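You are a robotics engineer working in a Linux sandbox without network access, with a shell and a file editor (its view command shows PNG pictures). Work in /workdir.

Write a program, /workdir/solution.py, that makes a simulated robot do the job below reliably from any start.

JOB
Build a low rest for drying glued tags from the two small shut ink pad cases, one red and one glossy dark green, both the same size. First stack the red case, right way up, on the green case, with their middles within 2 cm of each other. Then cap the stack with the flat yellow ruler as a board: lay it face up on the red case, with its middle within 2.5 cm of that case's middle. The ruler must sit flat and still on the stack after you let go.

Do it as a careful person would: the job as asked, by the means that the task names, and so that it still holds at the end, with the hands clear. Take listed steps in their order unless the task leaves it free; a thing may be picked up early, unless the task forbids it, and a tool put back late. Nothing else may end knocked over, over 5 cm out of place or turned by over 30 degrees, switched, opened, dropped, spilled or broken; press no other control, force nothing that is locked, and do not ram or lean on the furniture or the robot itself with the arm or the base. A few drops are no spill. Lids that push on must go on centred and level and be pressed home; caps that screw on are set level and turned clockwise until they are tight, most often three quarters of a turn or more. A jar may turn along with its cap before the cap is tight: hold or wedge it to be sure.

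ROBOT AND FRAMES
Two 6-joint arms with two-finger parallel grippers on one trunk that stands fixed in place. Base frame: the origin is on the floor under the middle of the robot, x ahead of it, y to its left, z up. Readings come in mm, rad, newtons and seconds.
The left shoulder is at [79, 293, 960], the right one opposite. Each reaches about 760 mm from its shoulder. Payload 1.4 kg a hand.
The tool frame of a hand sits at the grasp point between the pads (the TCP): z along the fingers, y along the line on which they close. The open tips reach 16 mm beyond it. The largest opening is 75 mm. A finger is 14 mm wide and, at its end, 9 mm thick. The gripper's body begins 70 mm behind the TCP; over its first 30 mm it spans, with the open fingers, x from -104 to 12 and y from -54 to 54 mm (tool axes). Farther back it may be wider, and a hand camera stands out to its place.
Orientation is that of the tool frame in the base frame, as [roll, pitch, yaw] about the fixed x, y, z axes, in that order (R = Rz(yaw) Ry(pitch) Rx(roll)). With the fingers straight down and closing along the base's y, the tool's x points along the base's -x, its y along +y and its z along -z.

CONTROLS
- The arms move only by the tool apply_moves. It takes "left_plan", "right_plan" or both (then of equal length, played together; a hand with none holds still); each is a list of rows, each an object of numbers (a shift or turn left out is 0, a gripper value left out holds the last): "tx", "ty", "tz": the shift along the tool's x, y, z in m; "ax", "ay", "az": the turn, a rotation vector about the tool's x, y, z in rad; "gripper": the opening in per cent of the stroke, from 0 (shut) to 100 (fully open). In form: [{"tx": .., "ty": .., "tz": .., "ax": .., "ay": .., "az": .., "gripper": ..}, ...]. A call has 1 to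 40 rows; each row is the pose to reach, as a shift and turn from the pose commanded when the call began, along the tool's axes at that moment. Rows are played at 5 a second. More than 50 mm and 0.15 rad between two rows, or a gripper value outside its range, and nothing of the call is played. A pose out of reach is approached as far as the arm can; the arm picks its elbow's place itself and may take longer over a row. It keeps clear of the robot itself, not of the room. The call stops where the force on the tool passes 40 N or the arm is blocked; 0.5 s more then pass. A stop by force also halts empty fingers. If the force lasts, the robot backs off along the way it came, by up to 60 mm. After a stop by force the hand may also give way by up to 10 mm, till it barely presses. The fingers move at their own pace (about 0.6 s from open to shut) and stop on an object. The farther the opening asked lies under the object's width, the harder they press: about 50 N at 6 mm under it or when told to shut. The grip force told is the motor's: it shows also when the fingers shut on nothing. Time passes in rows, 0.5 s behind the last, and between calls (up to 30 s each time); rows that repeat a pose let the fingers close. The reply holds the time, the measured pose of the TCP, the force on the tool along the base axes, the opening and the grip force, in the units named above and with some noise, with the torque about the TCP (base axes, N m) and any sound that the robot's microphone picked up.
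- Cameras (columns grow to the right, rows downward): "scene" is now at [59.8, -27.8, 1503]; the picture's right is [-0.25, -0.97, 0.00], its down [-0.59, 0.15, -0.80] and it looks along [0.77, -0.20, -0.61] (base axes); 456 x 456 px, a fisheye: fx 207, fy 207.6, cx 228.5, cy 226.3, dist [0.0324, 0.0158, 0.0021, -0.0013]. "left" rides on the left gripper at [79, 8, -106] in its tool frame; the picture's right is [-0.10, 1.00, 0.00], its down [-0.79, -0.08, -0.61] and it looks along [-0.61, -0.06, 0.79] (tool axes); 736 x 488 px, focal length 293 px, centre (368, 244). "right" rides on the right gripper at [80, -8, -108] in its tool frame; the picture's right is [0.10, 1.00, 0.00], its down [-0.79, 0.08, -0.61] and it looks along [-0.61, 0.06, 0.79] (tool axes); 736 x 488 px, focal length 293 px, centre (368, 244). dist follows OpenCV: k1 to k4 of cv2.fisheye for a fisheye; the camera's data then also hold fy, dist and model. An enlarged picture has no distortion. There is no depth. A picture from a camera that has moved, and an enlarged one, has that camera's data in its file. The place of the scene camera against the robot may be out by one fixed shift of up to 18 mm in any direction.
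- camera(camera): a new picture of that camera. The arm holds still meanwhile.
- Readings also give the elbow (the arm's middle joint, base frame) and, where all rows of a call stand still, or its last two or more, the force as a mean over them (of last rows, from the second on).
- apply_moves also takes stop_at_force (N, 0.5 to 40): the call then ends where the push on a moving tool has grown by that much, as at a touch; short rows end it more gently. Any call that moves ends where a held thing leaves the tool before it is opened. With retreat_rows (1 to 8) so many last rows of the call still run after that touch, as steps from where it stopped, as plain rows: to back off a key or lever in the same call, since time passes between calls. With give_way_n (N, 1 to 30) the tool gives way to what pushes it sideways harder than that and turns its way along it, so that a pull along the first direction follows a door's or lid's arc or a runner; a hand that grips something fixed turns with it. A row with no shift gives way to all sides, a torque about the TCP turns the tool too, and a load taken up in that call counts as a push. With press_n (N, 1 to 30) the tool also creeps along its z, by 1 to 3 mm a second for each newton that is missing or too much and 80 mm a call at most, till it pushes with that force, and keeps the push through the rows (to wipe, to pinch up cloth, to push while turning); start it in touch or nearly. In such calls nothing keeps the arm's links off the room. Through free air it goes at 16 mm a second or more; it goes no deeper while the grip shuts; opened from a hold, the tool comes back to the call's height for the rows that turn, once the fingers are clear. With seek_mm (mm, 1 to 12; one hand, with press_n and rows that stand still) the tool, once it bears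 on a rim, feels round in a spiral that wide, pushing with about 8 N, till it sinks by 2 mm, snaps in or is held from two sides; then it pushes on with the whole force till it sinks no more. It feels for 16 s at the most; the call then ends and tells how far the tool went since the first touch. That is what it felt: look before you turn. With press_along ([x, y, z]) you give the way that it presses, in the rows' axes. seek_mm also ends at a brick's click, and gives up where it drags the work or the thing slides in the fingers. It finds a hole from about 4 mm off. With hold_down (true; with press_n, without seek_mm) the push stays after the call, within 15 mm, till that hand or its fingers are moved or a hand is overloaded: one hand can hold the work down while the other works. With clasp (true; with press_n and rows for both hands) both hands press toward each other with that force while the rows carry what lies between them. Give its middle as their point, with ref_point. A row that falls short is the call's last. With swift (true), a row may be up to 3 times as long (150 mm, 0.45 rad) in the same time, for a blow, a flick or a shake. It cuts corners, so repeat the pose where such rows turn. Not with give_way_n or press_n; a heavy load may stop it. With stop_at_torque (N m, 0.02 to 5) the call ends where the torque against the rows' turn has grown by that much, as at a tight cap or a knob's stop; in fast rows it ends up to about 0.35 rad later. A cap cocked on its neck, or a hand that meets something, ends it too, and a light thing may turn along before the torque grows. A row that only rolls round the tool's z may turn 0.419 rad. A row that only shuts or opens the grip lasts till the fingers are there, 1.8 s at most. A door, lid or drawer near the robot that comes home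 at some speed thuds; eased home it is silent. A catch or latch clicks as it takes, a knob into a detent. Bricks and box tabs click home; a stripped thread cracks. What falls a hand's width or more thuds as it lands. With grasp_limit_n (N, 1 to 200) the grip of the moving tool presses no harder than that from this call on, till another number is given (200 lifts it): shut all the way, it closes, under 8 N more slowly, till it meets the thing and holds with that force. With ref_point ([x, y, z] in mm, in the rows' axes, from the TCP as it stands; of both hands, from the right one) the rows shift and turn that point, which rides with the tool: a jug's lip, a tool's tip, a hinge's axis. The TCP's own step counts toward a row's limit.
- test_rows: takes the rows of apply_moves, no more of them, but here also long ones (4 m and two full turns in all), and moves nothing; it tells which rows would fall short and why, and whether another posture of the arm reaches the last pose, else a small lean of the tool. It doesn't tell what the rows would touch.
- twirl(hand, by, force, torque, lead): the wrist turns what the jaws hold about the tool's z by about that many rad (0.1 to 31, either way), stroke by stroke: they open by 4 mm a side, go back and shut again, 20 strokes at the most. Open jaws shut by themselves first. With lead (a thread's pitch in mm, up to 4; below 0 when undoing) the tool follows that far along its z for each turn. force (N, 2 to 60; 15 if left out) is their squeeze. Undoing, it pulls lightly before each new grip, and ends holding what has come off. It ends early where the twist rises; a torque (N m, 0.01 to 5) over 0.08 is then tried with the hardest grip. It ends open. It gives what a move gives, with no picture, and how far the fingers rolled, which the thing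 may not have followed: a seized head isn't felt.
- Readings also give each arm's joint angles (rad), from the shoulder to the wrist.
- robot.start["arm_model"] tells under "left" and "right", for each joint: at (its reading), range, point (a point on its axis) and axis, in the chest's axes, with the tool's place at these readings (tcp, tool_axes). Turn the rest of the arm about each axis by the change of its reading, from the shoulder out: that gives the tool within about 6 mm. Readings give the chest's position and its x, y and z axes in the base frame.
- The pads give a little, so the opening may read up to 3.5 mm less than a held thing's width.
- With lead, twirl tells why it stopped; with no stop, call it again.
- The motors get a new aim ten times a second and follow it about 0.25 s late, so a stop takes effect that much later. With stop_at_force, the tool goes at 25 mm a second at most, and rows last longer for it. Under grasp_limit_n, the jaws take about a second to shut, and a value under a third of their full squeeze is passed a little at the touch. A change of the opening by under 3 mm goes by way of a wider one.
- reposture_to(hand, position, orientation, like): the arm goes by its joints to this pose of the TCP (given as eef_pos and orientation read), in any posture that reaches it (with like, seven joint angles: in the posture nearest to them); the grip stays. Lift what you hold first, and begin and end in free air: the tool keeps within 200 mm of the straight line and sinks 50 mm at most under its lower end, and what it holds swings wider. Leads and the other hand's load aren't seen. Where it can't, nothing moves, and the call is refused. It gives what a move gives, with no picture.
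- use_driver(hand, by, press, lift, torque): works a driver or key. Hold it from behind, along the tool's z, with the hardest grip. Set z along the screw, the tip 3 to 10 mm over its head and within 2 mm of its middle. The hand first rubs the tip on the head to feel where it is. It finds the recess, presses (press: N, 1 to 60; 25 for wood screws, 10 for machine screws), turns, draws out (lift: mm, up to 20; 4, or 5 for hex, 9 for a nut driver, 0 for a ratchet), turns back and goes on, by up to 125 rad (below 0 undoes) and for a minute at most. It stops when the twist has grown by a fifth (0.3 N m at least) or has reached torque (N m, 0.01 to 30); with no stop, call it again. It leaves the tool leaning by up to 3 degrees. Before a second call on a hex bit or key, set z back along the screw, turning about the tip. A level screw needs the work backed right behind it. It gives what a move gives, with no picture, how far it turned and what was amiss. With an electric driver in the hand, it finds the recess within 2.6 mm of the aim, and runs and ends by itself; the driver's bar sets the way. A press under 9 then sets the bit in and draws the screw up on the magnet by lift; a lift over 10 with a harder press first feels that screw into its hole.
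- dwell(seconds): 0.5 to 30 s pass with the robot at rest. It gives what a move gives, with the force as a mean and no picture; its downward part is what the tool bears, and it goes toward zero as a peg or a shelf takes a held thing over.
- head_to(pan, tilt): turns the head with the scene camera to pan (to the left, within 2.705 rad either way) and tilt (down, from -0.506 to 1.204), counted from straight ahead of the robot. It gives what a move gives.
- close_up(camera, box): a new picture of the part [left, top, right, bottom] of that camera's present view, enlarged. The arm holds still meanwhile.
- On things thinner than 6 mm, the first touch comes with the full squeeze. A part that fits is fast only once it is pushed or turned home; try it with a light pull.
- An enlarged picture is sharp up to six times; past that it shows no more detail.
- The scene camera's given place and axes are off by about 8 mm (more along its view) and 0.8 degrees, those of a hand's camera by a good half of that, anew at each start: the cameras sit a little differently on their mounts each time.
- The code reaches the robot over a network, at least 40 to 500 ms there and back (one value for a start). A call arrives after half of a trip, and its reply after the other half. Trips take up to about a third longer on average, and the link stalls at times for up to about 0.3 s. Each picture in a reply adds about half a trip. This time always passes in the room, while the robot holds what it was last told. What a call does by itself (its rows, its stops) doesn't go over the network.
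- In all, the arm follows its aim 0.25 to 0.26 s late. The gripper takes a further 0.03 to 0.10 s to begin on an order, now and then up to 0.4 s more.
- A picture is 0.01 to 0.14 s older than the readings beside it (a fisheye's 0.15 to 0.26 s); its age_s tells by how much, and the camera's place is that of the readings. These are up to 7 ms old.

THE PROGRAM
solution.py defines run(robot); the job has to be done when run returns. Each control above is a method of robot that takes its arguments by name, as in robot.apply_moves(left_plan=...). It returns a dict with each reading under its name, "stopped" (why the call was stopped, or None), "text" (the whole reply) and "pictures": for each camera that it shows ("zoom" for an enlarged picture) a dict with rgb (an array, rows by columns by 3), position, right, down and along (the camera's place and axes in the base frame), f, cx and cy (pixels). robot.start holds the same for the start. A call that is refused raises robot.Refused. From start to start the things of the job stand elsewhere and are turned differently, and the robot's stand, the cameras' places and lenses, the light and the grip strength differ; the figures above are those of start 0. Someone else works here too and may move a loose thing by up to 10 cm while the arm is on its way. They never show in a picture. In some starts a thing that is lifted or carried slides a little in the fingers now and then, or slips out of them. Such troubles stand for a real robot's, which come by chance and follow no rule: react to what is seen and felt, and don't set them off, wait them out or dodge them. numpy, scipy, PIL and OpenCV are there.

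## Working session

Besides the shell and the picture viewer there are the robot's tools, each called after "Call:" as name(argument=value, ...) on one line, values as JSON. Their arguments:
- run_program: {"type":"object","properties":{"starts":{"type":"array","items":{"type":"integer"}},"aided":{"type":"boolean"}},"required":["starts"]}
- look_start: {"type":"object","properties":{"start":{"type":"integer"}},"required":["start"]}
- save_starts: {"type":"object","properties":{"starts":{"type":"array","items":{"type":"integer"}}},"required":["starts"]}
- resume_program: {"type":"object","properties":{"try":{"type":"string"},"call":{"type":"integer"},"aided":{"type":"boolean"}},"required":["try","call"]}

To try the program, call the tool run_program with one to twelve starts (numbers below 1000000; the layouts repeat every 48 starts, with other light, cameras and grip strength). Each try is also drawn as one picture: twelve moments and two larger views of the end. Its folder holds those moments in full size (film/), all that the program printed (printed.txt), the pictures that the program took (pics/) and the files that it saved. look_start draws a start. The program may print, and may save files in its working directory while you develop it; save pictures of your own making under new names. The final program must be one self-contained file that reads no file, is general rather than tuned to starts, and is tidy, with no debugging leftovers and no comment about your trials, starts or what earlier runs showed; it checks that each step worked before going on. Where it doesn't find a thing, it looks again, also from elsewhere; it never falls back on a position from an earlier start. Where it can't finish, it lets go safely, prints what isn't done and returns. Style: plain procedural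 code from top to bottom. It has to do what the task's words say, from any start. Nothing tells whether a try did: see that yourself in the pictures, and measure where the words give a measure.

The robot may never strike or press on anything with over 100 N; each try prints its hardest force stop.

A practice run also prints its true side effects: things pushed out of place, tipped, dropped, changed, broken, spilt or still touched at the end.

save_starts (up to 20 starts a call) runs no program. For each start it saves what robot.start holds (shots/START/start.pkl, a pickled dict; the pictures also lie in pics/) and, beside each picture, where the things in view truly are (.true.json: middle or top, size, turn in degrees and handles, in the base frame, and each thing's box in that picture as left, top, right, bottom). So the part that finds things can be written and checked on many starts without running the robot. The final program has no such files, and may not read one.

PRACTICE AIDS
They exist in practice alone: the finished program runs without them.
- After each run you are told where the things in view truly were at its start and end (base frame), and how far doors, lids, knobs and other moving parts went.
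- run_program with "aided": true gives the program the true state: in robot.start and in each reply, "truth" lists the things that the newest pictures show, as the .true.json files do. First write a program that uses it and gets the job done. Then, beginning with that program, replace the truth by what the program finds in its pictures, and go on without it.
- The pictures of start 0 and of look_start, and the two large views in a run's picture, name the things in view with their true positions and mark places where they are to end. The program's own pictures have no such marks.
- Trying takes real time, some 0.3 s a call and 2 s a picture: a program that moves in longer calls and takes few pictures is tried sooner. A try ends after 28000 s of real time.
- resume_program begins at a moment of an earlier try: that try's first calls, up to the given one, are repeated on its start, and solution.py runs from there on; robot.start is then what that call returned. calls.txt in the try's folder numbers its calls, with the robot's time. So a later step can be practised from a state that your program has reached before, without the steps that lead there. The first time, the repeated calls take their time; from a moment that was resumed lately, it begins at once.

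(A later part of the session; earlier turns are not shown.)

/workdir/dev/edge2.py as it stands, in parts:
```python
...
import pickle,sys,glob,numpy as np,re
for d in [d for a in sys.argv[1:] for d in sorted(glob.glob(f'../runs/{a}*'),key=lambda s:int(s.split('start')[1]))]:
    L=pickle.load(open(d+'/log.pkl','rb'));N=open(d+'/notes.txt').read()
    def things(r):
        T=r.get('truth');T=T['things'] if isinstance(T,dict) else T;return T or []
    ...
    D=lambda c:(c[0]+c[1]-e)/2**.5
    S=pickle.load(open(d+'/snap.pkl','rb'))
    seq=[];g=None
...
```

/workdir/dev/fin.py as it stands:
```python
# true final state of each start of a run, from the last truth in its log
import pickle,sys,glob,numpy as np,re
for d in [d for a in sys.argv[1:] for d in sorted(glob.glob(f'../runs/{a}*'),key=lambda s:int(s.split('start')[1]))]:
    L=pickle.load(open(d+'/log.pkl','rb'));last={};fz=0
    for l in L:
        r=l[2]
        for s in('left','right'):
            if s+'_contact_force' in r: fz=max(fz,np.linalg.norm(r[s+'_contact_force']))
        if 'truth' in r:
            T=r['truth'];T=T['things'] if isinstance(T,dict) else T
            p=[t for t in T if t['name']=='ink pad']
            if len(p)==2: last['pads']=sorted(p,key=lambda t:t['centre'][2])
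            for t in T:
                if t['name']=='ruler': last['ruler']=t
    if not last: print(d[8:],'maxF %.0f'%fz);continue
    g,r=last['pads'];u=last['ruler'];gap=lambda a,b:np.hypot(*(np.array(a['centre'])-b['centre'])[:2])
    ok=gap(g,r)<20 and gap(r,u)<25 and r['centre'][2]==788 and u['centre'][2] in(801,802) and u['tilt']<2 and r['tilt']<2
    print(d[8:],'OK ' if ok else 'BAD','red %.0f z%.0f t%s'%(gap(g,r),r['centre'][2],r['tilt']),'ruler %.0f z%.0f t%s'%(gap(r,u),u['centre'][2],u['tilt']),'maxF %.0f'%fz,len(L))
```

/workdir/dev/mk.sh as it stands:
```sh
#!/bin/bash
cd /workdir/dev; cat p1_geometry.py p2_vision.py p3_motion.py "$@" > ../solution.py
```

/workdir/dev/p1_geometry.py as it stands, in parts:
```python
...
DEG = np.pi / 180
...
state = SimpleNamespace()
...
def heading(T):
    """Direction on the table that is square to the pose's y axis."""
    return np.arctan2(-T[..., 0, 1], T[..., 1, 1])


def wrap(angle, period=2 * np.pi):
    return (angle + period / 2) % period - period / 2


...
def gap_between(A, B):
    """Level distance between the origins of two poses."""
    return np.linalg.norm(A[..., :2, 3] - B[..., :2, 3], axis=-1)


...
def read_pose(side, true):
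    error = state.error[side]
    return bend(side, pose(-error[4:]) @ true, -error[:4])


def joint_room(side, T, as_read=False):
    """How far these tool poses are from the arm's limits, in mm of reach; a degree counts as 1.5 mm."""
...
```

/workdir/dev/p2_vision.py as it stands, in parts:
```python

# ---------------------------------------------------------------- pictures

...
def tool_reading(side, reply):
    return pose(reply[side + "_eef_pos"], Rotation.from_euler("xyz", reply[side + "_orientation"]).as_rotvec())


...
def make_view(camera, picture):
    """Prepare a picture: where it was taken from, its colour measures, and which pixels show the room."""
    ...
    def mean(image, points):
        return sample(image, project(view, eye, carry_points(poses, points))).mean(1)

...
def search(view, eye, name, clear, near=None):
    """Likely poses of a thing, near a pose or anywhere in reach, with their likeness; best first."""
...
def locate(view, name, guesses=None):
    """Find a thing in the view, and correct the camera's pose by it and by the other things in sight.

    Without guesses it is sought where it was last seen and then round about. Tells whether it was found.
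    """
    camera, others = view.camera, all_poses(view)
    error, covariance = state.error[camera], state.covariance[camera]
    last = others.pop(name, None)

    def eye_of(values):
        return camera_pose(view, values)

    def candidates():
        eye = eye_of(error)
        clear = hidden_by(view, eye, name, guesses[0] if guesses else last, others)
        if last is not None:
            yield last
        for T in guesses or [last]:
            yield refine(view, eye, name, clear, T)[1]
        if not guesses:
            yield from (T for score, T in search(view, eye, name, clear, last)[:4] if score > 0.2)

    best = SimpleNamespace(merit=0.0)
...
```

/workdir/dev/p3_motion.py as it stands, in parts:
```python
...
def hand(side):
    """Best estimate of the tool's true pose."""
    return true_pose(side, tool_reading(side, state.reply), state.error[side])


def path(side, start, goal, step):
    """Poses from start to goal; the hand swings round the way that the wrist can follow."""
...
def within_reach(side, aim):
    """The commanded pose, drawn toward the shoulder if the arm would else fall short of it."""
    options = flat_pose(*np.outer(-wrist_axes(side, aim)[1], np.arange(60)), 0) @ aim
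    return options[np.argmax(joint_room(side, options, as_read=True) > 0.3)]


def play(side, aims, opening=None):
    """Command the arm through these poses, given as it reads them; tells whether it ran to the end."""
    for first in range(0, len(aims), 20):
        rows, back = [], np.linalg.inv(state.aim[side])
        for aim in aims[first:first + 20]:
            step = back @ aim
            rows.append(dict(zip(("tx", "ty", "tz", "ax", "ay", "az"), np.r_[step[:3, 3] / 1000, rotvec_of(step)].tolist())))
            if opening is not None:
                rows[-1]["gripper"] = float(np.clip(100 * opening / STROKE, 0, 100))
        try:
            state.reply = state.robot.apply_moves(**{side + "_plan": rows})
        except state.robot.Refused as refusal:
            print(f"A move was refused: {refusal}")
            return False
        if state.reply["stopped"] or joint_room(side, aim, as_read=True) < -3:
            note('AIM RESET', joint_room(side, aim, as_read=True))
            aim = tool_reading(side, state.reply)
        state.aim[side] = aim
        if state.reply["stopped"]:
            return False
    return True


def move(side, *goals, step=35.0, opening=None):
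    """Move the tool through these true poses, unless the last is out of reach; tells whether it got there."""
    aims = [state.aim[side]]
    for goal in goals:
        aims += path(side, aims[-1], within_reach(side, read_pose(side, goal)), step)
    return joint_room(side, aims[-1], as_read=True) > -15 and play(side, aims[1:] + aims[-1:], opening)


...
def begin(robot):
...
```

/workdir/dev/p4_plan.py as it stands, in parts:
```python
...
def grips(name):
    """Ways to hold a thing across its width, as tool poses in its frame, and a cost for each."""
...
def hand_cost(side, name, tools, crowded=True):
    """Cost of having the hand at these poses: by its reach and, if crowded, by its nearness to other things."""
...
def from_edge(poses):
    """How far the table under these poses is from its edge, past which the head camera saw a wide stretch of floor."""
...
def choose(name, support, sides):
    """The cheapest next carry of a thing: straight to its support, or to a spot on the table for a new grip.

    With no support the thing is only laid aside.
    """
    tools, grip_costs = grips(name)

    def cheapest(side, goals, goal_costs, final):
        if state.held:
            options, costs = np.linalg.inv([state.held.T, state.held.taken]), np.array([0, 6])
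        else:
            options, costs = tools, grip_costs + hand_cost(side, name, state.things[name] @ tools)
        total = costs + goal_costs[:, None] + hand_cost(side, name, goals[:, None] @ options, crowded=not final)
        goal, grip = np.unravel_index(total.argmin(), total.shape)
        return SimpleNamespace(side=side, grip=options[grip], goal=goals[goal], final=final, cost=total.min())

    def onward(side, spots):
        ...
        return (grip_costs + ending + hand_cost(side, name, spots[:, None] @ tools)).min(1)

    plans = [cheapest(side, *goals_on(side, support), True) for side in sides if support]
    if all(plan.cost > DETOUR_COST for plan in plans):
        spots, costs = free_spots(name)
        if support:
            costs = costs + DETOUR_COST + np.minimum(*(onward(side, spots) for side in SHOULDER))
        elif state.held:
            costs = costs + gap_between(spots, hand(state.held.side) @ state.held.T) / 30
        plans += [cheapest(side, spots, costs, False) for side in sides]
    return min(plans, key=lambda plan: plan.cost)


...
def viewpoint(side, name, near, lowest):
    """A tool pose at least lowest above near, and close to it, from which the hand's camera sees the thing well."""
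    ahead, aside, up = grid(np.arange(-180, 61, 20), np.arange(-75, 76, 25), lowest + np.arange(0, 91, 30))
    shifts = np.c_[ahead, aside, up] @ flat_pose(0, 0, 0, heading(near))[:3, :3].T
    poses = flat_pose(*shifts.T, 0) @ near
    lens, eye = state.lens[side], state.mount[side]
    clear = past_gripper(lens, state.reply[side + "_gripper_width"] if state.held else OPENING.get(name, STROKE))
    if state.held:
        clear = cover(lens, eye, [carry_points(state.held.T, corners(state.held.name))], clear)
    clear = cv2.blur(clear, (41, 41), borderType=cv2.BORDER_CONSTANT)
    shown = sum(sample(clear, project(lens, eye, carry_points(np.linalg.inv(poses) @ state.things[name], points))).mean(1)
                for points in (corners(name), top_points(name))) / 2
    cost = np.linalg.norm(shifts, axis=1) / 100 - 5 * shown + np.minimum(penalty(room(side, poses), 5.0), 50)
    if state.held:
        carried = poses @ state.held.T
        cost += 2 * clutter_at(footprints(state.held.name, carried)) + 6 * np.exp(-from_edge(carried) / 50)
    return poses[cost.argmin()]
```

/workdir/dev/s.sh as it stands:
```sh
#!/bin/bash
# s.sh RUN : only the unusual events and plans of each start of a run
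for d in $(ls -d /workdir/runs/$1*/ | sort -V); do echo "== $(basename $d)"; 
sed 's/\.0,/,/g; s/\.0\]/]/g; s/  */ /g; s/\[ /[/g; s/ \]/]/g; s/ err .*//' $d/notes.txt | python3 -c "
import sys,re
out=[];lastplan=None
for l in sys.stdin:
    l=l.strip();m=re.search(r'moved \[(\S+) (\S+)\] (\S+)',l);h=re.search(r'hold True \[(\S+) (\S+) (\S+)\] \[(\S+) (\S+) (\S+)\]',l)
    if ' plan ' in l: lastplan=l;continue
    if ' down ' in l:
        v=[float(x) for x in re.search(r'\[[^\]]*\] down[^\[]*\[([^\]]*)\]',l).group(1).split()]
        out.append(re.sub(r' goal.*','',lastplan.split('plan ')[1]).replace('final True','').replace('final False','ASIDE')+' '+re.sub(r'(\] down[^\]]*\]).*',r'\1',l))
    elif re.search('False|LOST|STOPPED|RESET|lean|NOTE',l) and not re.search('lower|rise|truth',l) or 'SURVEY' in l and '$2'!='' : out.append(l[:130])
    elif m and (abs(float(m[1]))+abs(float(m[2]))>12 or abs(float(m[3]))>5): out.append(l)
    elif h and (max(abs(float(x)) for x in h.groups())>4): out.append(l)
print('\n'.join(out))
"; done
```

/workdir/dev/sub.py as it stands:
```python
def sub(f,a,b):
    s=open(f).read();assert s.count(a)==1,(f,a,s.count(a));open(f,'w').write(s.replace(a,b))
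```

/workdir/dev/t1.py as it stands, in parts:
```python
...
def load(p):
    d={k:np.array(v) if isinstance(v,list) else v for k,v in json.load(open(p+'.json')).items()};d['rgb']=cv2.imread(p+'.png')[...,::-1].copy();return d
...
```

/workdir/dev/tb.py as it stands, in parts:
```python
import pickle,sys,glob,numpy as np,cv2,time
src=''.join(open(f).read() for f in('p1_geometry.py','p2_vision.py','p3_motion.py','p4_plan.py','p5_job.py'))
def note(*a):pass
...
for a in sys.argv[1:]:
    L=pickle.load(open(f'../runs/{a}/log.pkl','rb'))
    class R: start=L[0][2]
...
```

```bash
cd /workdir/dev; python3 - <<'E'
from sub import sub
sub('p3_motion.py','''        if state.reply["stopped"] or joint_room(side, aim, as_read=True) < -3:
            note('AIM RESET', joint_room(side, aim, as_read=True))
            aim = tool_reading(side, state.reply)
        state.aim[side] = aim
        if state.reply["stopped"]:
            return False
    return True
''','''        if state.reply["stopped"] or "out of reach" in state.reply["text"]:
            note('AIM RESET', joint_room(side, aim, as_read=True), "out of reach" in state.reply["text"])
            state.aim[side] = tool_reading(side, state.reply)
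            return False
        state.aim[side] = aim
    return True
''')
sub('p3_motion.py','''        aims += path(side, aims[-1], within_reach(side, read_pose(side, goal)), step)
''','''        for aim in path(side, aims[-1], within_reach(side, read_pose(side, goal)), step):
            aims += path(side, aims[-1], within_reach(side, aim), 44.0)
''')
sub('p2_vision.py','''            yield from (T for score, T in search(view, eye, name, clear, last)[:4] if score > 0.2)
''','''            yield from [T for score, T in search(view, eye, name, clear, last)
                        if score > 0.2 and abs(wrap(heading(T) - heading(last), np.pi)) < 25 * DEG][:4]
''')
sub('p2_vision.py','''    Without guesses it is sought where it was last seen and then round about. Tells whether it was found.''','''    Without guesses it is sought where it was last seen and then, little turned, round about.
    Tells whether it was found.''')
sub('p4_plan.py','''        total = costs + goal_costs[:, None] + hand_cost(side, name, goals[:, None] @ options, crowded=not final)
''','''        swing = np.abs(wrap(heading(goals) - heading(now)))
        total = costs + (goal_costs + 0.2 * swing)[:, None] + hand_cost(side, name, goals[:, None] @ options, crowded=not final)
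''')
sub('p4_plan.py','''    tools, grip_costs = grips(name)

    def cheapest''','''    tools, grip_costs = grips(name)
    now = hand(state.held.side) @ state.held.T if state.held else state.things[name]

    def cheapest''')
sub('p4_plan.py','''options, costs = tools, grip_costs + hand_cost(side, name, state.things[name] @ tools)''','''options, costs = tools, grip_costs + hand_cost(side, name, now @ tools)''')
sub('p4_plan.py','''gap_between(spots, hand(state.held.side) @ state.held.T) / 30''','''gap_between(spots, now) / 30''')
E
cat > vp.py <<'E'
# offline: viewpoints for the support while holding
import pickle,sys,glob,numpy as np,cv2,os,re
src=''.join(open(f).read() for f in('p1_geometry.py','p2_vision.py','p3_motion.py','p4_plan.py','p5_job.py'))
src=src.replace('    return poses[cost.argmin()]\n','    global VP;k=cost.argmin();VP=(shown[k],ahead[k],aside[k],up[k],from_edge(poses@state.held.T)[k]);return poses[k]\n')
for a in os.environ.get('SUB','').split('||'):
    if a: o,n=a.split('=>');assert o in src,o;src=src.replace(o,n)
def note(*a):pass
exec(src)
rows=[]
for d in [d for a in sys.argv[1:] for d in sorted(glob.glob(f'../runs/{a}*'))]:
    L=pickle.load(open(d+'/log.pkl','rb'));S=pickle.load(open(d+'/snap.pkl','rb'));done=set()
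    for s in S:
        b=s[5];h=b['held']
        if h and s[1] in('green','red') and s[6]!='scene' and h.name not in done:
            done.add(h.name)
            class R: start=L[0][2]
            begin(R);vars(state).update(b)
            k=max(i for i in range(s[0]) if L[i][0]=='head_to' and L[i][1]['pan']==0);state.wide=make_view('scene',L[k+2][2]['pictures']['zoom'])
            if not hasattr(h,'origin'): h.origin=np.eye(4)*2000
            plan=choose(h.name,s[1],[h.side])
            if not plan.final: continue
            viewpoint(h.side,s[1],plan.goal@plan.grip,45 if s[1]=='green' else 35)
            rows.append((d[9:].replace('_start','.'),h.name,h.side[0],from_edge(plan.goal[None])[0])+VP)
for nm in('red','ruler'):
    r=[x for x in rows if x[1]==nm];A=np.array([x[3:] for x in r])
    print(nm,len(r),'shown min/10%%/med %.2f %.2f %.2f'%tuple(np.quantile(A[:,1],[0,.1,.5])),'edge min/10%%/med %.0f %.0f %.0f'%tuple(np.quantile(A[:,5],[0,.1,.5])),'shift med %.0f up %.0f'%(np.median(np.linalg.norm(A[:,2:4],axis=1)),A[:,4].mean()))
    if os.environ.get('V'):
        for x in r:
            if x[4]<.8 or x[8]<70: print('  %s %s %s g%.0f shown %.2f ahead %d aside %d up %d edge %.0f'%x)
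E
export OMP_NUM_THREADS=1; R="018 019 020 023"
(SUB=' + 6 * np.exp(-from_edge(carried) / 50)=>' python3 vp.py $R > /tmp/a1 2>&1 &
V=1 python3 vp.py $R > /tmp/a2 2>&1 &
V=1 SUB='np.arange(-75, 76, 25)=>np.arange(-150, 151, 25)||- 5 * shown=>- 8 * shown||6 * np.exp(-from=>5 * np.exp(-from' python3 vp.py $R > /tmp/a3 2>&1 ; wait); tail -n 30 /tmp/a1 /tmp/a2 /tmp/a3
```

```text
==> /tmp/a1 <==
red 31 shown min/10%/med 0.79 0.97 1.00 edge min/10%/med 77 93 144 shift med 75 up 49
ruler 31 shown min/10%/med 0.89 0.91 1.00 edge min/10%/med 44 82 154 shift med 78 up 42

==> /tmp/a2 <==
red 31 shown min/10%/med 0.69 0.97 0.99 edge min/10%/med 110 120 161 shift med 75 up 48
  19.20 red r g152 shown 0.69 ahead 60 aside 25 up 45 edge 156
  23.114 red r g105 shown 0.73 ahead 40 aside 0 up 45 edge 126
ruler 31 shown min/10%/med 0.76 0.91 1.00 edge min/10%/med 94 135 178 shift med 75 up 45
  23.113 ruler l g117 shown 0.76 ahead 0 aside 75 up 35 edge 187

==> /tmp/a3 <==
red 31 shown min/10%/med 0.92 1.00 1.00 edge min/10%/med 70 105 176 shift med 102 up 47
  19.20 red r g152 shown 0.92 ahead 20 aside 100 up 45 edge 70
ruler 31 shown min/10%/med 0.97 1.00 1.00 edge min/10%/med 127 141 180 shift med 100 up 45
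```

```bash
cd /workdir/dev; python3 - <<'E'
from sub import sub
sub('p4_plan.py','np.arange(-75, 76, 25)','np.arange(-150, 151, 25)')
sub('p4_plan.py','- 5 * shown','- 8 * shown')
E
export OMP_NUM_THREADS=1; V=1 python3 vp.py 017 018 019 020 021 022 023; ./mk.sh p4_plan.py p5_job.py dbg.py
```

```text
red 47 shown min/10%/med 0.92 0.99 1.00 edge min/10%/med 70 117 180 shift med 102 up 46
  19.20 red r g152 shown 0.92 ahead 20 aside 100 up 45 edge 70
ruler 47 shown min/10%/med 0.92 1.00 1.00 edge min/10%/med 117 144 184 shift med 100 up 46
```

Call:
run_program(starts=[97,113,114,116,146,147,154,160], aided=true)

```text
start 97: the program ran to its end; ended at 176 s after 140 calls; force stops 0; side effects: none; picture: runs/024_start97/film.png
truly, at the start (base frame, mm): ink pad middle [441.0, -57.0, 768.0], turned -96.0 degrees; ink pad middle [580.0, -112.0, 768.0], turned 173.0 degrees; ruler middle [503.0, 141.0, 761.0], turned -54.0 degrees; card scrap middle [445.0, 325.0, 760.0], turned -31.0 degrees; red ink pad lid middle [439.0, -56.0, 778.0], turned to -0.0 degrees (shut 0.0, open 150.0); black card strip middle [564.0, 246.0, 760.0]; gift tag middle [336.0, 435.0, 760.0], turned 53.0 degrees; gift tag middle [276.0, 488.0, 760.0], turned 40.0 degrees; patterned paper strip middle [637.0, 210.0, 761.0]
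truly, at the end (base frame, mm): ink pad middle [582.0, -113.0, 788.0], turned -138.0 degrees; ink pad middle [580.0, -112.0, 768.0], turned 173.0 degrees; ruler middle [582.0, -112.0, 801.0], turned -48.0 degrees; gift tag middle [276.0, 488.0, 760.0], turned 40.0 degrees; gift tag middle [336.0, 435.0, 760.0], turned 53.0 degrees; gift tag middle [226.0, 552.0, 760.0], turned 57.0 degrees; journal card middle [421.0, 506.0, 760.0], turned -49.0 degrees; journal card middle [357.0, 576.0, 760.0], turned -40.0 degrees; journal card middle [283.0, 636.0, 760.0], turned -52.0 degrees; card scrap middle [445.0, 325.0, 760.0], turned -31.0 degrees; corner rounder lever middle [552.0, 474.0, 809.0], turned to -0.0 degrees (shut 0.0, open 16.0); rubber stamp middle [502.0, 594.0, 773.0], turned -41.0 degrees; corner rounder middle [541.0, 463.0, 783.0], turned -45.0 degrees; pencil middle [368.0, 792.0, 764.0], turned 43.0 degrees
truly, parts that move: red ink pad lid turns from 0 (shut) to 150 (open) degrees: -0 at the start, -0 to -0 on the way, -0 at the end; corner rounder lever turns from 0 (shut) to 16 (open) degrees: -0 at the start, -0 to -0 on the way, -0 at the end; green ink pad lid turns from 0 (shut) to 150 (open) degrees: -0 at the start, -0 to -0 on the way, -0 at the end; punch pliers handle turns from 0 (shut) to 19 (open) degrees: -0 at the start, -0 to -0 on the way, -0 at the end; corner rounder punch slides from 0 (shut) to 7 (open) mm: -0 at the start, -0 to -0 on the way, -0 at the end; finished flipbook cover turns from 0 (shut) to 160 (open) degrees: -0 at the start, -0 to -0 on the way, -0 at the end; finished flipbook flap turns from -8 (shut) to 150 (open) degrees: -0 at the start, -0 to -0 on the way, -0 at the end; white flipbook page turns from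 0 (shut) to 125 (open) degrees: -0 at the start, -0 to -0 on the way, -0 at the end
The red case lies on the green one, and the ruler on top.

start 113: the program ran to its end; ended at 159 s after 140 calls; force stops 0; side effects: none; picture: runs/024_start113/film.png
truly, at the start (base frame, mm): ink pad middle [496.0, 1.0, 768.0], turned 81.0 degrees; ink pad middle [602.0, -66.0, 768.0], turned 67.0 degrees; ruler middle [532.0, 137.0, 761.0], turned 131.0 degrees; red ink pad lid middle [498.0, 0.0, 778.0], turned to -0.0 degrees (shut 0.0, open 150.0); green ink pad lid middle [604.0, -67.0, 778.0], turned to -0.0 degrees (shut 0.0, open 150.0); card scrap middle [481.0, 361.0, 760.0], turned -31.0 degrees; black card strip middle [599.0, 282.0, 760.0]; gift tag middle [371.0, 470.0, 760.0], turned 53.0 degrees
truly, at the end (base frame, mm): ink pad middle [606.0, -64.0, 788.0], turned 42.0 degrees; ink pad middle [602.0, -66.0, 768.0], turned 67.0 degrees; ruler middle [606.0, -63.0, 801.0], turned 143.0 degrees; gift tag middle [371.0, 470.0, 760.0], turned 53.0 degrees; gift tag middle [311.0, 523.0, 760.0], turned 40.0 degrees; gift tag middle [262.0, 587.0, 760.0], turned 57.0 degrees; journal card middle [456.0, 541.0, 760.0], turned -49.0 degrees; card scrap middle [481.0, 361.0, 760.0], turned -31.0 degrees; journal card middle [392.0, 612.0, 760.0], turned -40.0 degrees; journal card middle [318.0, 672.0, 760.0], turned -52.0 degrees; corner rounder lever middle [587.0, 510.0, 809.0], turned to -0.0 degrees (shut 0.0, open 16.0); corner rounder middle [576.0, 499.0, 783.0], turned -45.0 degrees; rubber stamp middle [537.0, 629.0, 773.0], turned -41.0 degrees; rubber stamp middle [484.0, 682.0, 773.0], turned -50.0 degrees
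truly, parts that move: red ink pad lid turns from 0 (shut) to 150 (open) degrees: -0 at the start, -0 to -0 on the way, -0 at the end; green ink pad lid turns from 0 (shut) to 150 (open) degrees: -0 at the start, -0 to -0 on the way, -0 at the end; corner rounder lever turns from 0 (shut) to 16 (open) degrees: -0 at the start, -0 to -0 on the way, -0 at the end; corner rounder punch slides from 0 (shut) to 7 (open) mm: -0 at the start, -0 to -0 on the way, -0 at the end; punch pliers handle turns from 0 (shut) to 19 (open) degrees: -0 at the start, -0 to -0 on the way, -0 at the end; finished flipbook cover turns from 0 (shut) to 160 (open) degrees: -0 at the start, -0 to -0 on the way, -0 at the end; white flipbook page turns from 0 (shut) to 125 (open) degrees: -0 at the start, -0 to -0 on the way, -0 at the end; finished flipbook flap turns from -8 (shut) to 150 (open) degrees: -0 at the start, -0 to -0 on the way, -0 at the end
The red case lies on the green one, and the ruler on top.

start 114: the program ran to its end; ended at 307 s after 284 calls; force stops 0; side effects: none; picture: runs/024_start114/film.png
truly, at the start (base frame, mm): ink pad middle [397.0, -86.0, 768.0], turned 138.0 degrees; ink pad middle [532.0, -148.0, 768.0], turned 50.0 degrees; ruler middle [351.0, 110.0, 761.0], turned -145.0 degrees; red ink pad lid middle [398.0, -84.0, 778.0], turned to -0.0 degrees (shut 0.0, open 150.0); green ink pad lid middle [533.0, -150.0, 778.0], turned to -0.0 degrees (shut 0.0, open 150.0); card scrap middle [375.0, 325.0, 760.0], turned -31.0 degrees; black card strip middle [493.0, 246.0, 760.0]; patterned paper strip middle [566.0, 210.0, 761.0]; gift tag middle [265.0, 435.0, 760.0], turned 53.0 degrees
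truly, at the end (base frame, mm): ink pad middle [534.0, -147.0, 788.0], turned 140.0 degrees; ink pad middle [532.0, -148.0, 768.0], turned 50.0 degrees; ruler middle [532.0, -150.0, 801.0], turned -150.0 degrees; gift tag middle [265.0, 435.0, 760.0], turned 53.0 degrees; journal card middle [350.0, 506.0, 760.0], turned -49.0 degrees; gift tag middle [205.0, 488.0, 760.0], turned 40.0 degrees; corner rounder lever middle [481.0, 474.0, 809.0], turned to -0.0 degrees (shut 0.0, open 16.0); journal card middle [286.0, 576.0, 760.0], turned -40.0 degrees; card scrap middle [375.0, 325.0, 760.0], turned -31.0 degrees; gift tag middle [156.0, 552.0, 760.0], turned 57.0 degrees; corner rounder middle [470.0, 463.0, 783.0], turned -45.0 degrees; rubber stamp middle [431.0, 594.0, 773.0], turned -41.0 degrees; rubber stamp middle [378.0, 647.0, 773.0], turned -50.0 degrees; journal card middle [212.0, 636.0, 760.0], turned -52.0 degrees; embosser lever middle [613.0, 606.0, 834.0], turned to -0.0 degrees (shut 0.0, open 28.0); pencil middle [329.0, 774.0, 764.0], turned 47.0 degrees
truly, parts that move: red ink pad lid turns from 0 (shut) to 150 (open) degrees: -0 at the start, -0 to 0.1 on the way, -0 at the end; green ink pad lid turns from 0 (shut) to 150 (open) degrees: -0 at the start, -0 to -0 on the way, -0 at the end; corner rounder lever turns from 0 (shut) to 16 (open) degrees: -0 at the start, -0 to -0 on the way, -0 at the end; embosser lever turns from 0 (shut) to 28 (open) degrees: -0 at the start, -0 to -0 on the way, -0 at the end; finished flipbook cover turns from 0 (shut) to 160 (open) degrees: -0 at the start, -0 to -0 on the way, -0 at the end; corner rounder punch slides from 0 (shut) to 7 (open) mm: -0 at the start, -0 to -0 on the way, -0 at the end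; punch pliers handle turns from 0 (shut) to 19 (open) degrees: -0 at the start, -0 to -0 on the way, -0 at the end
The red case lies on the green one, and the ruler on top.

start 116: the program ran to its end; ended at 133 s after 109 calls; force stops 0; side effects: none; picture: runs/024_start116/film.png
truly, at the start (base frame, mm): ink pad middle [382.0, -31.0, 768.0], turned 179.0 degrees; ink pad middle [629.0, -177.0, 768.0], turned -9.0 degrees; ruler middle [471.0, 106.0, 761.0], turned 122.0 degrees; red ink pad lid middle [382.0, -29.0, 778.0], turned to -0.0 degrees (shut 0.0, open 150.0); black card strip middle [493.0, 246.0, 760.0]; card scrap middle [375.0, 325.0, 760.0], turned -31.0 degrees; patterned paper strip middle [566.0, 210.0, 761.0]; white chenille tie middle [593.0, 348.0, 763.0]; gift tag middle [265.0, 435.0, 760.0], turned 53.0 degrees; white chenille tie middle [619.0, 358.0, 777.0]; corner rounder lever middle [481.0, 474.0, 809.0], turned to -0.0 degrees (shut 0.0, open 16.0); finished flipbook cover middle [633.0, 358.0, 772.0], turned to -0.0 degrees (shut 0.0, open 160.0); corner rounder middle [470.0, 463.0, 783.0], turned -45.0 degrees; green ink pad lid middle [629.0, -179.0, 778.0], turned to -0.0 degrees (shut 0.0, open 150.0); finished flipbook middle [642.0, 352.0, 768.0], turned -45.0 degrees; finished flipbook flap middle [659.0, 346.0, 770.0], turned to -0.0 degrees (shut -8.0, open 150.0)
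truly, at the end (base frame, mm): ink pad middle [633.0, -176.0, 788.0], turned -179.0 degrees; ink pad middle [629.0, -177.0, 768.0], turned -9.0 degrees; ruler middle [636.0, -180.0, 801.0], turned 143.0 degrees; gift tag middle [265.0, 435.0, 760.0], turned 53.0 degrees; journal card middle [350.0, 506.0, 760.0], turned -49.0 degrees; gift tag middle [205.0, 488.0, 760.0], turned 40.0 degrees; corner rounder lever middle [481.0, 474.0, 809.0], turned to -0.0 degrees (shut 0.0, open 16.0); journal card middle [286.0, 576.0, 760.0], turned -40.0 degrees; card scrap middle [375.0, 325.0, 760.0], turned -31.0 degrees; corner rounder middle [470.0, 463.0, 783.0], turned -45.0 degrees; gift tag middle [156.0, 552.0, 760.0], turned 57.0 degrees; rubber stamp middle [431.0, 594.0, 773.0], turned -41.0 degrees; rubber stamp middle [378.0, 647.0, 773.0], turned -50.0 degrees; journal card middle [212.0, 636.0, 760.0], turned -52.0 degrees; embosser lever middle [613.0, 606.0, 834.0], turned to -0.0 degrees (shut 0.0, open 28.0); pencil middle [329.0, 774.0, 764.0], turned 47.0 degrees
truly, parts that move: red ink pad lid turns from 0 (shut) to 150 (open) degrees: -0 at the start, -0 to -0 on the way, -0 at the end; corner rounder lever turns from 0 (shut) to 16 (open) degrees: -0 at the start, -0 to -0 on the way, -0 at the end; finished flipbook cover turns from 0 (shut) to 160 (open) degrees: -0 at the start, -0 to -0 on the way, -0 at the end; green ink pad lid turns from 0 (shut) to 150 (open) degrees: -0 at the start, -0 to -0 on the way, -0 at the end; finished flipbook flap turns from -8 (shut) to 150 (open) degrees: -0 at the start, -0 to -0 on the way, -0 at the end; embosser lever turns from 0 (shut) to 28 (open) degrees: -0 at the start, -0 to -0 on the way, -0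 at the end; punch pliers handle turns from 0 (shut) to 19 (open) degrees: -0 at the start, -0 to -0 on the way, -0 at the end; closure flap turns from 0 (shut) to 178 (open) degrees: 163 at the start, 163 to 163 on the way, 163 at the end
The red case lies on the green one, and the ruler on top.

start 146: the program ran to its end; ended at 139 s after 123 calls; force stops 0; side effects: none; picture: runs/024_start146/film.png
truly, at the start (base frame, mm): ink pad middle [486.0, 15.0, 768.0], turned 61.0 degrees; ink pad middle [535.0, -89.0, 768.0], turned -162.0 degrees; ruler middle [340.0, 103.0, 761.0], turned 65.0 degrees; red ink pad lid middle [488.0, 14.0, 778.0], turned to -0.0 degrees (shut 0.0, open 150.0); green ink pad lid middle [534.0, -87.0, 778.0], turned to -0.0 degrees (shut 0.0, open 150.0); black card strip middle [458.0, 282.0, 760.0]; card scrap middle [339.0, 361.0, 760.0], turned -31.0 degrees; patterned paper strip middle [531.0, 245.0, 761.0]; gift tag middle [230.0, 470.0, 760.0], turned 53.0 degrees; white chenille tie middle [557.0, 383.0, 763.0]; white chenille tie middle [584.0, 393.0, 777.0]; corner rounder lever middle [446.0, 510.0, 809.0], turned to -0.0 degrees (shut 0.0, open 16.0); finished flipbook cover middle [597.0, 394.0, 772.0], turned to -0.0 degrees (shut 0.0, open 160.0); corner rounder middle [435.0, 499.0, 783.0], turned -45.0 degrees
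truly, at the end (base frame, mm): ink pad middle [532.0, -85.0, 788.0], turned 60.0 degrees; ink pad middle [535.0, -89.0, 768.0], turned -162.0 degrees; ruler middle [532.0, -85.0, 801.0], turned 65.0 degrees; gift tag middle [230.0, 470.0, 760.0], turned 53.0 degrees; corner rounder lever middle [446.0, 510.0, 809.0], turned to -0.0 degrees (shut 0.0, open 16.0); journal card middle [314.0, 541.0, 760.0], turned -49.0 degrees; card scrap middle [339.0, 361.0, 760.0], turned -31.0 degrees; gift tag middle [169.0, 523.0, 760.0], turned 40.0 degrees; corner rounder middle [435.0, 499.0, 783.0], turned -45.0 degrees; journal card middle [251.0, 612.0, 760.0], turned -40.0 degrees; rubber stamp middle [396.0, 629.0, 773.0], turned -41.0 degrees; rubber stamp middle [343.0, 682.0, 773.0], turned -50.0 degrees; black card strip middle [458.0, 282.0, 760.0]; embosser lever middle [577.0, 641.0, 834.0], turned to -0.0 degrees (shut 0.0, open 28.0); finished flipbook cover middle [597.0, 394.0, 772.0], turned to -0.0 degrees (shut 0.0, open 160.0); patterned paper strip middle [531.0, 245.0, 761.0]
truly, parts that move: red ink pad lid turns from 0 (shut) to 150 (open) degrees: -0 at the start, -0 to -0 on the way, -0 at the end; green ink pad lid turns from 0 (shut) to 150 (open) degrees: -0 at the start, -0 to -0 on the way, -0 at the end; corner rounder lever turns from 0 (shut) to 16 (open) degrees: -0 at the start, -0 to -0 on the way, -0 at the end; finished flipbook cover turns from 0 (shut) to 160 (open) degrees: -0 at the start, -0 to -0 on the way, -0 at the end; embosser lever turns from 0 (shut) to 28 (open) degrees: -0 at the start, -0 to -0 on the way, -0 at the end; corner rounder punch slides from 0 (shut) to 7 (open) mm: -0 at the start, -0 to -0 on the way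, -0 at the end; punch pliers handle turns from 0 (shut) to 19 (open) degrees: -0 at the start, -0 to -0 on the way, -0 at the end
The red case lies on the green one, and the ruler on top.

start 147: the program ran to its end; ended at 405 s after 339 calls; force stops 0; side effects: none; picture: runs/024_start147/film.png
truly, at the start (base frame, mm): ink pad middle [532.0, 43.0, 768.0], turned -100.0 degrees; ink pad middle [679.0, -49.0, 768.0], turned -104.0 degrees; ruler middle [378.0, 271.0, 761.0], turned -52.0 degrees; red ink pad lid middle [530.0, 44.0, 778.0], turned to -0.0 degrees (shut 0.0, open 150.0); card scrap middle [410.0, 431.0, 760.0], turned -31.0 degrees; black card strip middle [529.0, 352.0, 760.0]; patterned paper strip middle [601.0, 316.0, 761.0]; green ink pad lid middle [677.0, -49.0, 778.0], turned to -0.0 degrees (shut 0.0, open 150.0); gift tag middle [300.0, 541.0, 760.0], turned 53.0 degrees; white chenille tie middle [628.0, 454.0, 763.0]; corner rounder lever middle [516.0, 580.0, 809.0], turned to -0.0 degrees (shut 0.0, open 16.0); white chenille tie middle [654.0, 464.0, 777.0]; corner rounder middle [505.0, 569.0, 783.0], turned -45.0 degrees
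truly, at the end (base frame, mm): ink pad middle [680.0, -50.0, 788.0], turned -154.0 degrees; ink pad middle [679.0, -49.0, 768.0], turned -104.0 degrees; ruler middle [683.0, -51.0, 801.0], turned 27.0 degrees; gift tag middle [300.0, 541.0, 760.0], turned 53.0 degrees; gift tag middle [240.0, 594.0, 760.0], turned 40.0 degrees; card scrap middle [410.0, 431.0, 760.0], turned -31.0 degrees; journal card middle [385.0, 612.0, 760.0], turned -49.0 degrees; journal card middle [321.0, 682.0, 760.0], turned -40.0 degrees; corner rounder lever middle [516.0, 580.0, 809.0], turned to -0.0 degrees (shut 0.0, open 16.0); corner rounder middle [505.0, 569.0, 783.0], turned -45.0 degrees; black card strip middle [529.0, 352.0, 760.0]; rubber stamp middle [413.0, 753.0, 773.0], turned -50.0 degrees; white chenille tie middle [628.0, 454.0, 763.0]; patterned paper strip middle [601.0, 316.0, 761.0]
truly, parts that move: red ink pad lid turns from 0 (shut) to 150 (open) degrees: -0 at the start, -0 to -0 on the way, -0 at the end; green ink pad lid turns from 0 (shut) to 150 (open) degrees: -0 at the start, -0 to -0 on the way, -0 at the end; corner rounder lever turns from 0 (shut) to 16 (open) degrees: -0 at the start, -0 to -0 on the way, -0 at the end; finished flipbook cover turns from 0 (shut) to 160 (open) degrees: -0 at the start, -0 to -0 on the way, -0 at the end; corner rounder punch slides from 0 (shut) to 7 (open) mm: -0 at the start, -0 to -0 on the way, -0 at the end; punch pliers handle turns from 0 (shut) to 19 (open) degrees: -0 at the start, -0 to -0 on the way, -0 at the end; finished flipbook flap turns from -8 (shut) to 150 (open) degrees: -0 at the start, -0 to -0 on the way, -0 at the end; closure flap turns from 0 (shut) to 178 (open) degrees: 163 at the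 start, 163 to 163 on the way, 163 at the end
The red case lies on the green one, and the ruler on top.

start 154: the program ran to its end; ended at 240 s after 179 calls; force stops 0; side effects: none; picture: runs/024_start154/film.png
truly, at the start (base frame, mm): ink pad middle [512.0, -5.0, 768.0], turned 82.0 degrees; ink pad middle [671.0, -173.0, 768.0], turned 46.0 degrees; ruler middle [346.0, 110.0, 761.0], turned 11.0 degrees; red ink pad lid middle [514.0, -6.0, 778.0], turned to -0.0 degrees (shut 0.0, open 150.0); card scrap middle [410.0, 361.0, 760.0], turned -31.0 degrees; black card strip middle [529.0, 282.0, 760.0]; patterned paper strip middle [601.0, 245.0, 761.0]; gift tag middle [300.0, 470.0, 760.0], turned 53.0 degrees; green ink pad lid middle [673.0, -174.0, 778.0], turned to -0.0 degrees (shut 0.0, open 150.0)
truly, at the end (base frame, mm): ink pad middle [677.0, -173.0, 788.0], turned 22.0 degrees; ink pad middle [671.0, -173.0, 768.0], turned 46.0 degrees; ruler middle [678.0, -174.0, 801.0], turned 17.0 degrees; gift tag middle [300.0, 470.0, 760.0], turned 53.0 degrees; gift tag middle [240.0, 523.0, 760.0], turned 40.0 degrees; journal card middle [385.0, 541.0, 760.0], turned -49.0 degrees; card scrap middle [410.0, 361.0, 760.0], turned -31.0 degrees; journal card middle [321.0, 612.0, 760.0], turned -40.0 degrees; gift tag middle [191.0, 587.0, 760.0], turned 57.0 degrees; corner rounder lever middle [516.0, 510.0, 809.0], turned to -0.0 degrees (shut 0.0, open 16.0); journal card middle [247.0, 672.0, 760.0], turned -52.0 degrees; corner rounder middle [505.0, 499.0, 783.0], turned -45.0 degrees; rubber stamp middle [466.0, 630.0, 773.0], turned -41.0 degrees; rubber stamp middle [413.0, 683.0, 773.0], turned -50.0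 degrees; black card strip middle [529.0, 282.0, 760.0]; white chenille tie middle [628.0, 383.0, 763.0]
truly, parts that move: red ink pad lid turns from 0 (shut) to 150 (open) degrees: -0 at the start, -0 to -0 on the way, -0 at the end; green ink pad lid turns from 0 (shut) to 150 (open) degrees: -0 at the start, -0 to -0 on the way, -0 at the end; corner rounder lever turns from 0 (shut) to 16 (open) degrees: -0 at the start, -0 to -0 on the way, -0 at the end; embosser lever turns from 0 (shut) to 28 (open) degrees: -0 at the start, -0 to -0 on the way, -0 at the end; corner rounder punch slides from 0 (shut) to 7 (open) mm: -0 at the start, -0 to -0 on the way, -0 at the end; punch pliers handle turns from 0 (shut) to 19 (open) degrees: -0 at the start, -0 to -0 on the way, -0 at the end
The red case lies on the green one, and the ruler on top.

start 160: the program ran to its end; ended at 146 s after 109 calls; force stops 0; side effects: none; picture: runs/024_start160/film.png
truly, at the start (base frame, mm): ink pad middle [555.0, -77.0, 768.0], turned 25.0 degrees; ink pad middle [759.0, -141.0, 768.0], turned -128.0 degrees; ruler middle [382.0, 105.0, 761.0], turned -127.0 degrees; red ink pad lid middle [556.0, -79.0, 778.0], turned to -0.0 degrees (shut 0.0, open 150.0); black card strip middle [529.0, 282.0, 760.0]; card scrap middle [410.0, 361.0, 760.0], turned -31.0 degrees; patterned paper strip middle [601.0, 245.0, 761.0]; green ink pad lid middle [757.0, -139.0, 778.0], turned to -0.0 degrees (shut 0.0, open 150.0)
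truly, at the end (base frame, mm): ink pad middle [758.0, -141.0, 788.0], turned 13.0 degrees; ink pad middle [759.0, -141.0, 768.0], turned -128.0 degrees; ruler middle [760.0, -143.0, 801.0], turned -167.0 degrees; gift tag middle [301.0, 470.0, 760.0], turned 53.0 degrees; gift tag middle [240.0, 523.0, 760.0], turned 40.0 degrees; journal card middle [385.0, 541.0, 760.0], turned -49.0 degrees; card scrap middle [410.0, 361.0, 760.0], turned -31.0 degrees; journal card middle [322.0, 612.0, 760.0], turned -40.0 degrees; gift tag middle [191.0, 587.0, 760.0], turned 57.0 degrees; corner rounder lever middle [517.0, 510.0, 809.0], turned to -0.0 degrees (shut 0.0, open 16.0); corner rounder punch middle [523.0, 516.0, 791.0], slid to -0.0 (shut 0.0, open 7.0); corner rounder middle [506.0, 499.0, 783.0], turned -45.0 degrees; journal card middle [247.0, 672.0, 760.0], turned -52.0 degrees; rubber stamp middle [467.0, 629.0, 773.0], turned -41.0 degrees; rubber stamp middle [414.0, 682.0, 773.0], turned -50.0 degrees; pencil middle [364.0, 810.0, 764.0], turned 47.0 degrees
truly, parts that move: red ink pad lid turns from 0 (shut) to 150 (open) degrees: -0 at the start, -0 to -0 on the way, -0 at the end; green ink pad lid turns from 0 (shut) to 150 (open) degrees: -0 at the start, -0 to -0 on the way, -0 at the end; corner rounder lever turns from 0 (shut) to 16 (open) degrees: -0 at the start, -0 to -0 on the way, -0 at the end; corner rounder punch slides from 0 (shut) to 7 (open) mm: -0 at the start, -0 to -0 on the way, -0 at the end; punch pliers handle turns from 0 (shut) to 19 (open) degrees: -0 at the start, -0 to -0 on the way, -0 at the end
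The red case lies on the green one, and the ruler on top.
```

```bash
cd /workdir/dev; python3 fin.py 024; python3 edge2.py 024; ./s.sh 024 | cut -c1-110 | grep -v "STOPPED\|AIM RESET.*False"
```

```text
024_start97 OK  red 2 z788 t0 ruler 1 z801 t0 maxF 13 141
024_start113 OK  red 4 z788 t0 ruler 1 z801 t0 maxF 12 141
024_start114 OK  red 2 z788 t0 ruler 4 z801 t0 maxF 15 285
024_start116 OK  red 4 z788 t0 ruler 5 z801 t0 maxF 16 110
024_start146 OK  red 5 z788 t0 ruler 0 z801 t0 maxF 11 124
024_start147 OK  red 1 z788 t0 ruler 3 z801 t0 maxF 15 340
024_start154 OK  red 6 z788 t0 ruler 1 z801 t0 maxF 11 180
024_start160 OK  red 1 z788 t0 ruler 3 z801 t0 maxF 14 110
024_start97 green 98 ruler in air [224, 221, 97] after slip []
024_start113 green 98 ruler in air [192, 220, 98] after slip []
024_start114 green 89 ruler in air [143, 143, 104, 103, 197, 127, 89] after slip []
024_start116 green 139 ruler in air [224, 176, 137] after slip []
024_start146 green 132 ruler in air [128, 124, 133] after slip []
024_start147 green 161 ruler in air [175, 289, 209, 160, 186, 164] after slip ['red:162', 'ruler:170', 'ruler:160']
024_start154 green 122 ruler in air [98, 137, 159, 124] after slip ['ruler:97', 'ruler:139']
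024_start160 green 202 ruler in air [111, 236, 202] after slip []
== 024_start97
right cost 0.3 tilt 28 back 0  [23] down False True [-0.4 1.6 -0.2]
right cost 0.0 tilt 28 back 2  [44] down True [-1.4 -0.7 -0.7]
left cost 0.9 tilt 44 back 24  [77] down True False [1.8 -1. -2.3]
[83] look left ruler False
[85] look left ruler False
[90] look scene ruler True [475.3 207.3 760.] 125 moved [65.7 2.8] 0.1
left cost 0.9 tilt 44 back 24  [106] down True True [-0.3 -0.9 -2.4]
[118] NOTE far end -4.00 1.0 0.032053363
left cost 0.1 tilt 45 back 25  [126] down False [-2.4 1.6 -0.8]
== 024_start113
right cost 0.4 tilt 35 back 0  [23] down False True [-0.3 1.3 0.2]
right cost 0.1 tilt 35 back 1  [44] down True [-2.5 -0.9 -2.6]
left cost 0.8 tilt 40 back 24  [76] down True False [-0.8 1.1 -1.7]
[82] look left ruler False
[84] look left ruler False
[89] look scene ruler True [462.6 213.3 760.] 132 moved [77.2 5.4] 0.4
left cost 0.8 tilt 40 back 24  [104] down True True [2.3 0. -2.2]
[116] NOTE far end -2.00 1.0 0.013061324
left cost 0.1 tilt 41 back 26  [125] down False [-0.8 0.2 -0.9]
== 024_start114
right cost 0.0 tilt 10 back 0  [23] down False True [-1. -0.4 0.1]
[32] look right green True [548.9 -132.2 760.] 50 moved [14. -13.3] 0.1
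[34] look right green False
right cost 0.2 tilt 10 back 1  [46] down True [-1.2 -0.2 2.7]
[62] look scene green True [545.1 -121.4 760.] 51 moved [5.8 10.] 1.3
right cost 0.0 tilt 20 back 0  [79] down True True [-2.2 -0.8 -0.7]
[91] NOTE far end 2.00 1.0 0.013608023
right cost 0.0 tilt 20 back -2  [100] down False [-0.2 -0.1 -0.5]
right cost 0.9 tilt 20 back 48 ASIDE [128] down False True [0.8 0.2 2.3]
right cost 4.6 tilt 20 back 49 ASIDE [149] down True [-1.3 -0.9 -1.5]
[164] look scene green False
[165] look scene green False
[166] look scene green False
[167] look scene green False
[168] look scene green False
[169] look scene green False
[173] look scene green False
[174] look scene green False
[175] look scene green False
[176] look scene green False
[177] look scene green False
[178] look scene green False
[179] look scene green False
[180] look scene green False
right cost 0.5 tilt 20 back 0  [197] down False True [-0.5 -0.3 -1.]
[206] look right green True [528.3 -136.8 760.] 50 moved [-21.6 -0.] -1.8
right cost 0.0 tilt 20 back 2  [217] down True [-3.2 -1.3 0.8]
right cost 0.1 tilt 28 back 0  [248] down True True [0.6 -0.6 -0.4]
[260] NOTE far end -2.00 1.0 0.009367077
right cost 0.0 tilt 29 back 1  [269] down False [-0. 0.7 -1.1]
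== 024_start116
right cost 0.2 tilt 28 back 0  [23] down False True [0.8 0.8 -0.1]
right cost 0.1 tilt 29 back 0  [44] down True [-3. -0.7 -0.5]
left cost 2.9 tilt 50 back 72  [76] down True True [-1.5 2.3 0.1]
[88] NOTE far end 4.00 1.0 0.07607185
left cost 0.4 tilt 51 back 69  [95] down False [0.6 -0.4 -1.2]
== 024_start146
[14] look right red False
[20] look right red True [584. -2.7 760.] 63 moved [49.5 -84.8] 3.0
right cost 0.6 tilt 35 back 4  [35] down False True [0.9 0.4 2.5]
right cost 0.0 tilt 34 back 6  [56] down True [-2.7 -1.6 0.9]
right cost 0.1 tilt 20 back 0  [87] down True True [0.1 -0.7 0.7]
[99] NOTE far end 0.00 1.0 0.02593557
right cost 0.0 tilt 21 back -0  [109] down False [-1.4 -1. -0.3]
== 024_start147
right cost 1.4 tilt 50 back 4  [24] down False True [0.8 -1.3 -0.5]
[30] LOST 0.00
right cost 1.4 tilt 50 back 4  [58] down False True [1.3 0.9 0.6]
right cost 0.1 tilt 51 back 6  [78] down True [-2.5 -0.7 -0.5]
[97] look left ruler False
[99] look left ruler False
[107] look left ruler False
[109] look left ruler False
[117] look left ruler False
[119] look left ruler False
[139] look left ruler False
left cost 2.4 tilt 50 back 60  [139] down True False [-0.1 -0.3 -2.3]
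[157] look left ruler False
left cost 2.3 tilt 47 back 60  [157] down True False [0.7 -0.1 -2.1]
[163] look left ruler False
left cost 1.9 tilt 47 back 48  [178] down True True [-1.9 1.8 -2.2]
[187] look left red True [723.4 -145.1 760.] 17 moved [-29.8 -87.5] -9.6
left cost 4.6 tilt 47 back 45 ASIDE [201] down True [-1.2 0.4 -2.5]
[215] look scene ruler True [625.1 90.5 760.] -150 moved [-8.5 -10.2] -0.1
[216] look scene red False
[217] look scene red True [710. -54.9 780.] 26 moved [13.1 90.2] 9.6
right cost 1.1 tilt 47 back 24  [234] down True True [-1.5 -0.8 -1.8]
[243] LOST 0.10
right cost 1.1 tilt 47 back 24  [265] down True True [-2.4 -1.3 -1.9]
[271] LOST 0.00
right cost 1.1 tilt 47 back 24  [298] down True True [-1.3 -1.6 -1.1]
[309] hold True [0.4 -0.3 -2.4] [-0. -4.1 0.8] ruler sunk 1.2
[309] look right red False
[310] NOTE far end 0.00 1.0 0.092347845
right cost 0.1 tilt 48 back 22  [325] down True [-0.8 -0.3 -1.7]
== 024_start154
right cost 0.7 tilt 40 back 0  [23] down False True [1.1 1.6 1.8]
right cost 0.0 tilt 39 back 2  [43] down True [-4. -0.7 -2.7]
right cost 0.9 tilt 40 back -12  [76] down True True [-1.5 -2.2 -1.2]
[82] LOST 0.00
right cost 1.0 tilt 40 back -12  [110] down True True [-1.5 -0.5 -0.8]
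[118] LOST 0.00
right cost 0.5 tilt 35 back 24  [142] down True True [-0.9 -2.3 -0.9]
[154] NOTE far end 2.00 1.0 0.0
right cost 0.0 tilt 36 back 23  [165] down True [-1. -0.3 -2.3]
== 024_start160
right cost 3.4 tilt 50 back 26  [24] down False True [-0.2 1.1 1.5]
right cost 1.4 tilt 49 back 24  [44] down True [-1.7 0.1 -0.4]
right cost 1.8 tilt 47 back 48  [74] down True True [-1.9 -2.1 -0.4]
[85] look right red False
[86] NOTE far end 0.00 1.0 0.031115795
right cost 0.3 tilt 48 back 45  [95] down False [0.4 0.2 -0.7]
```

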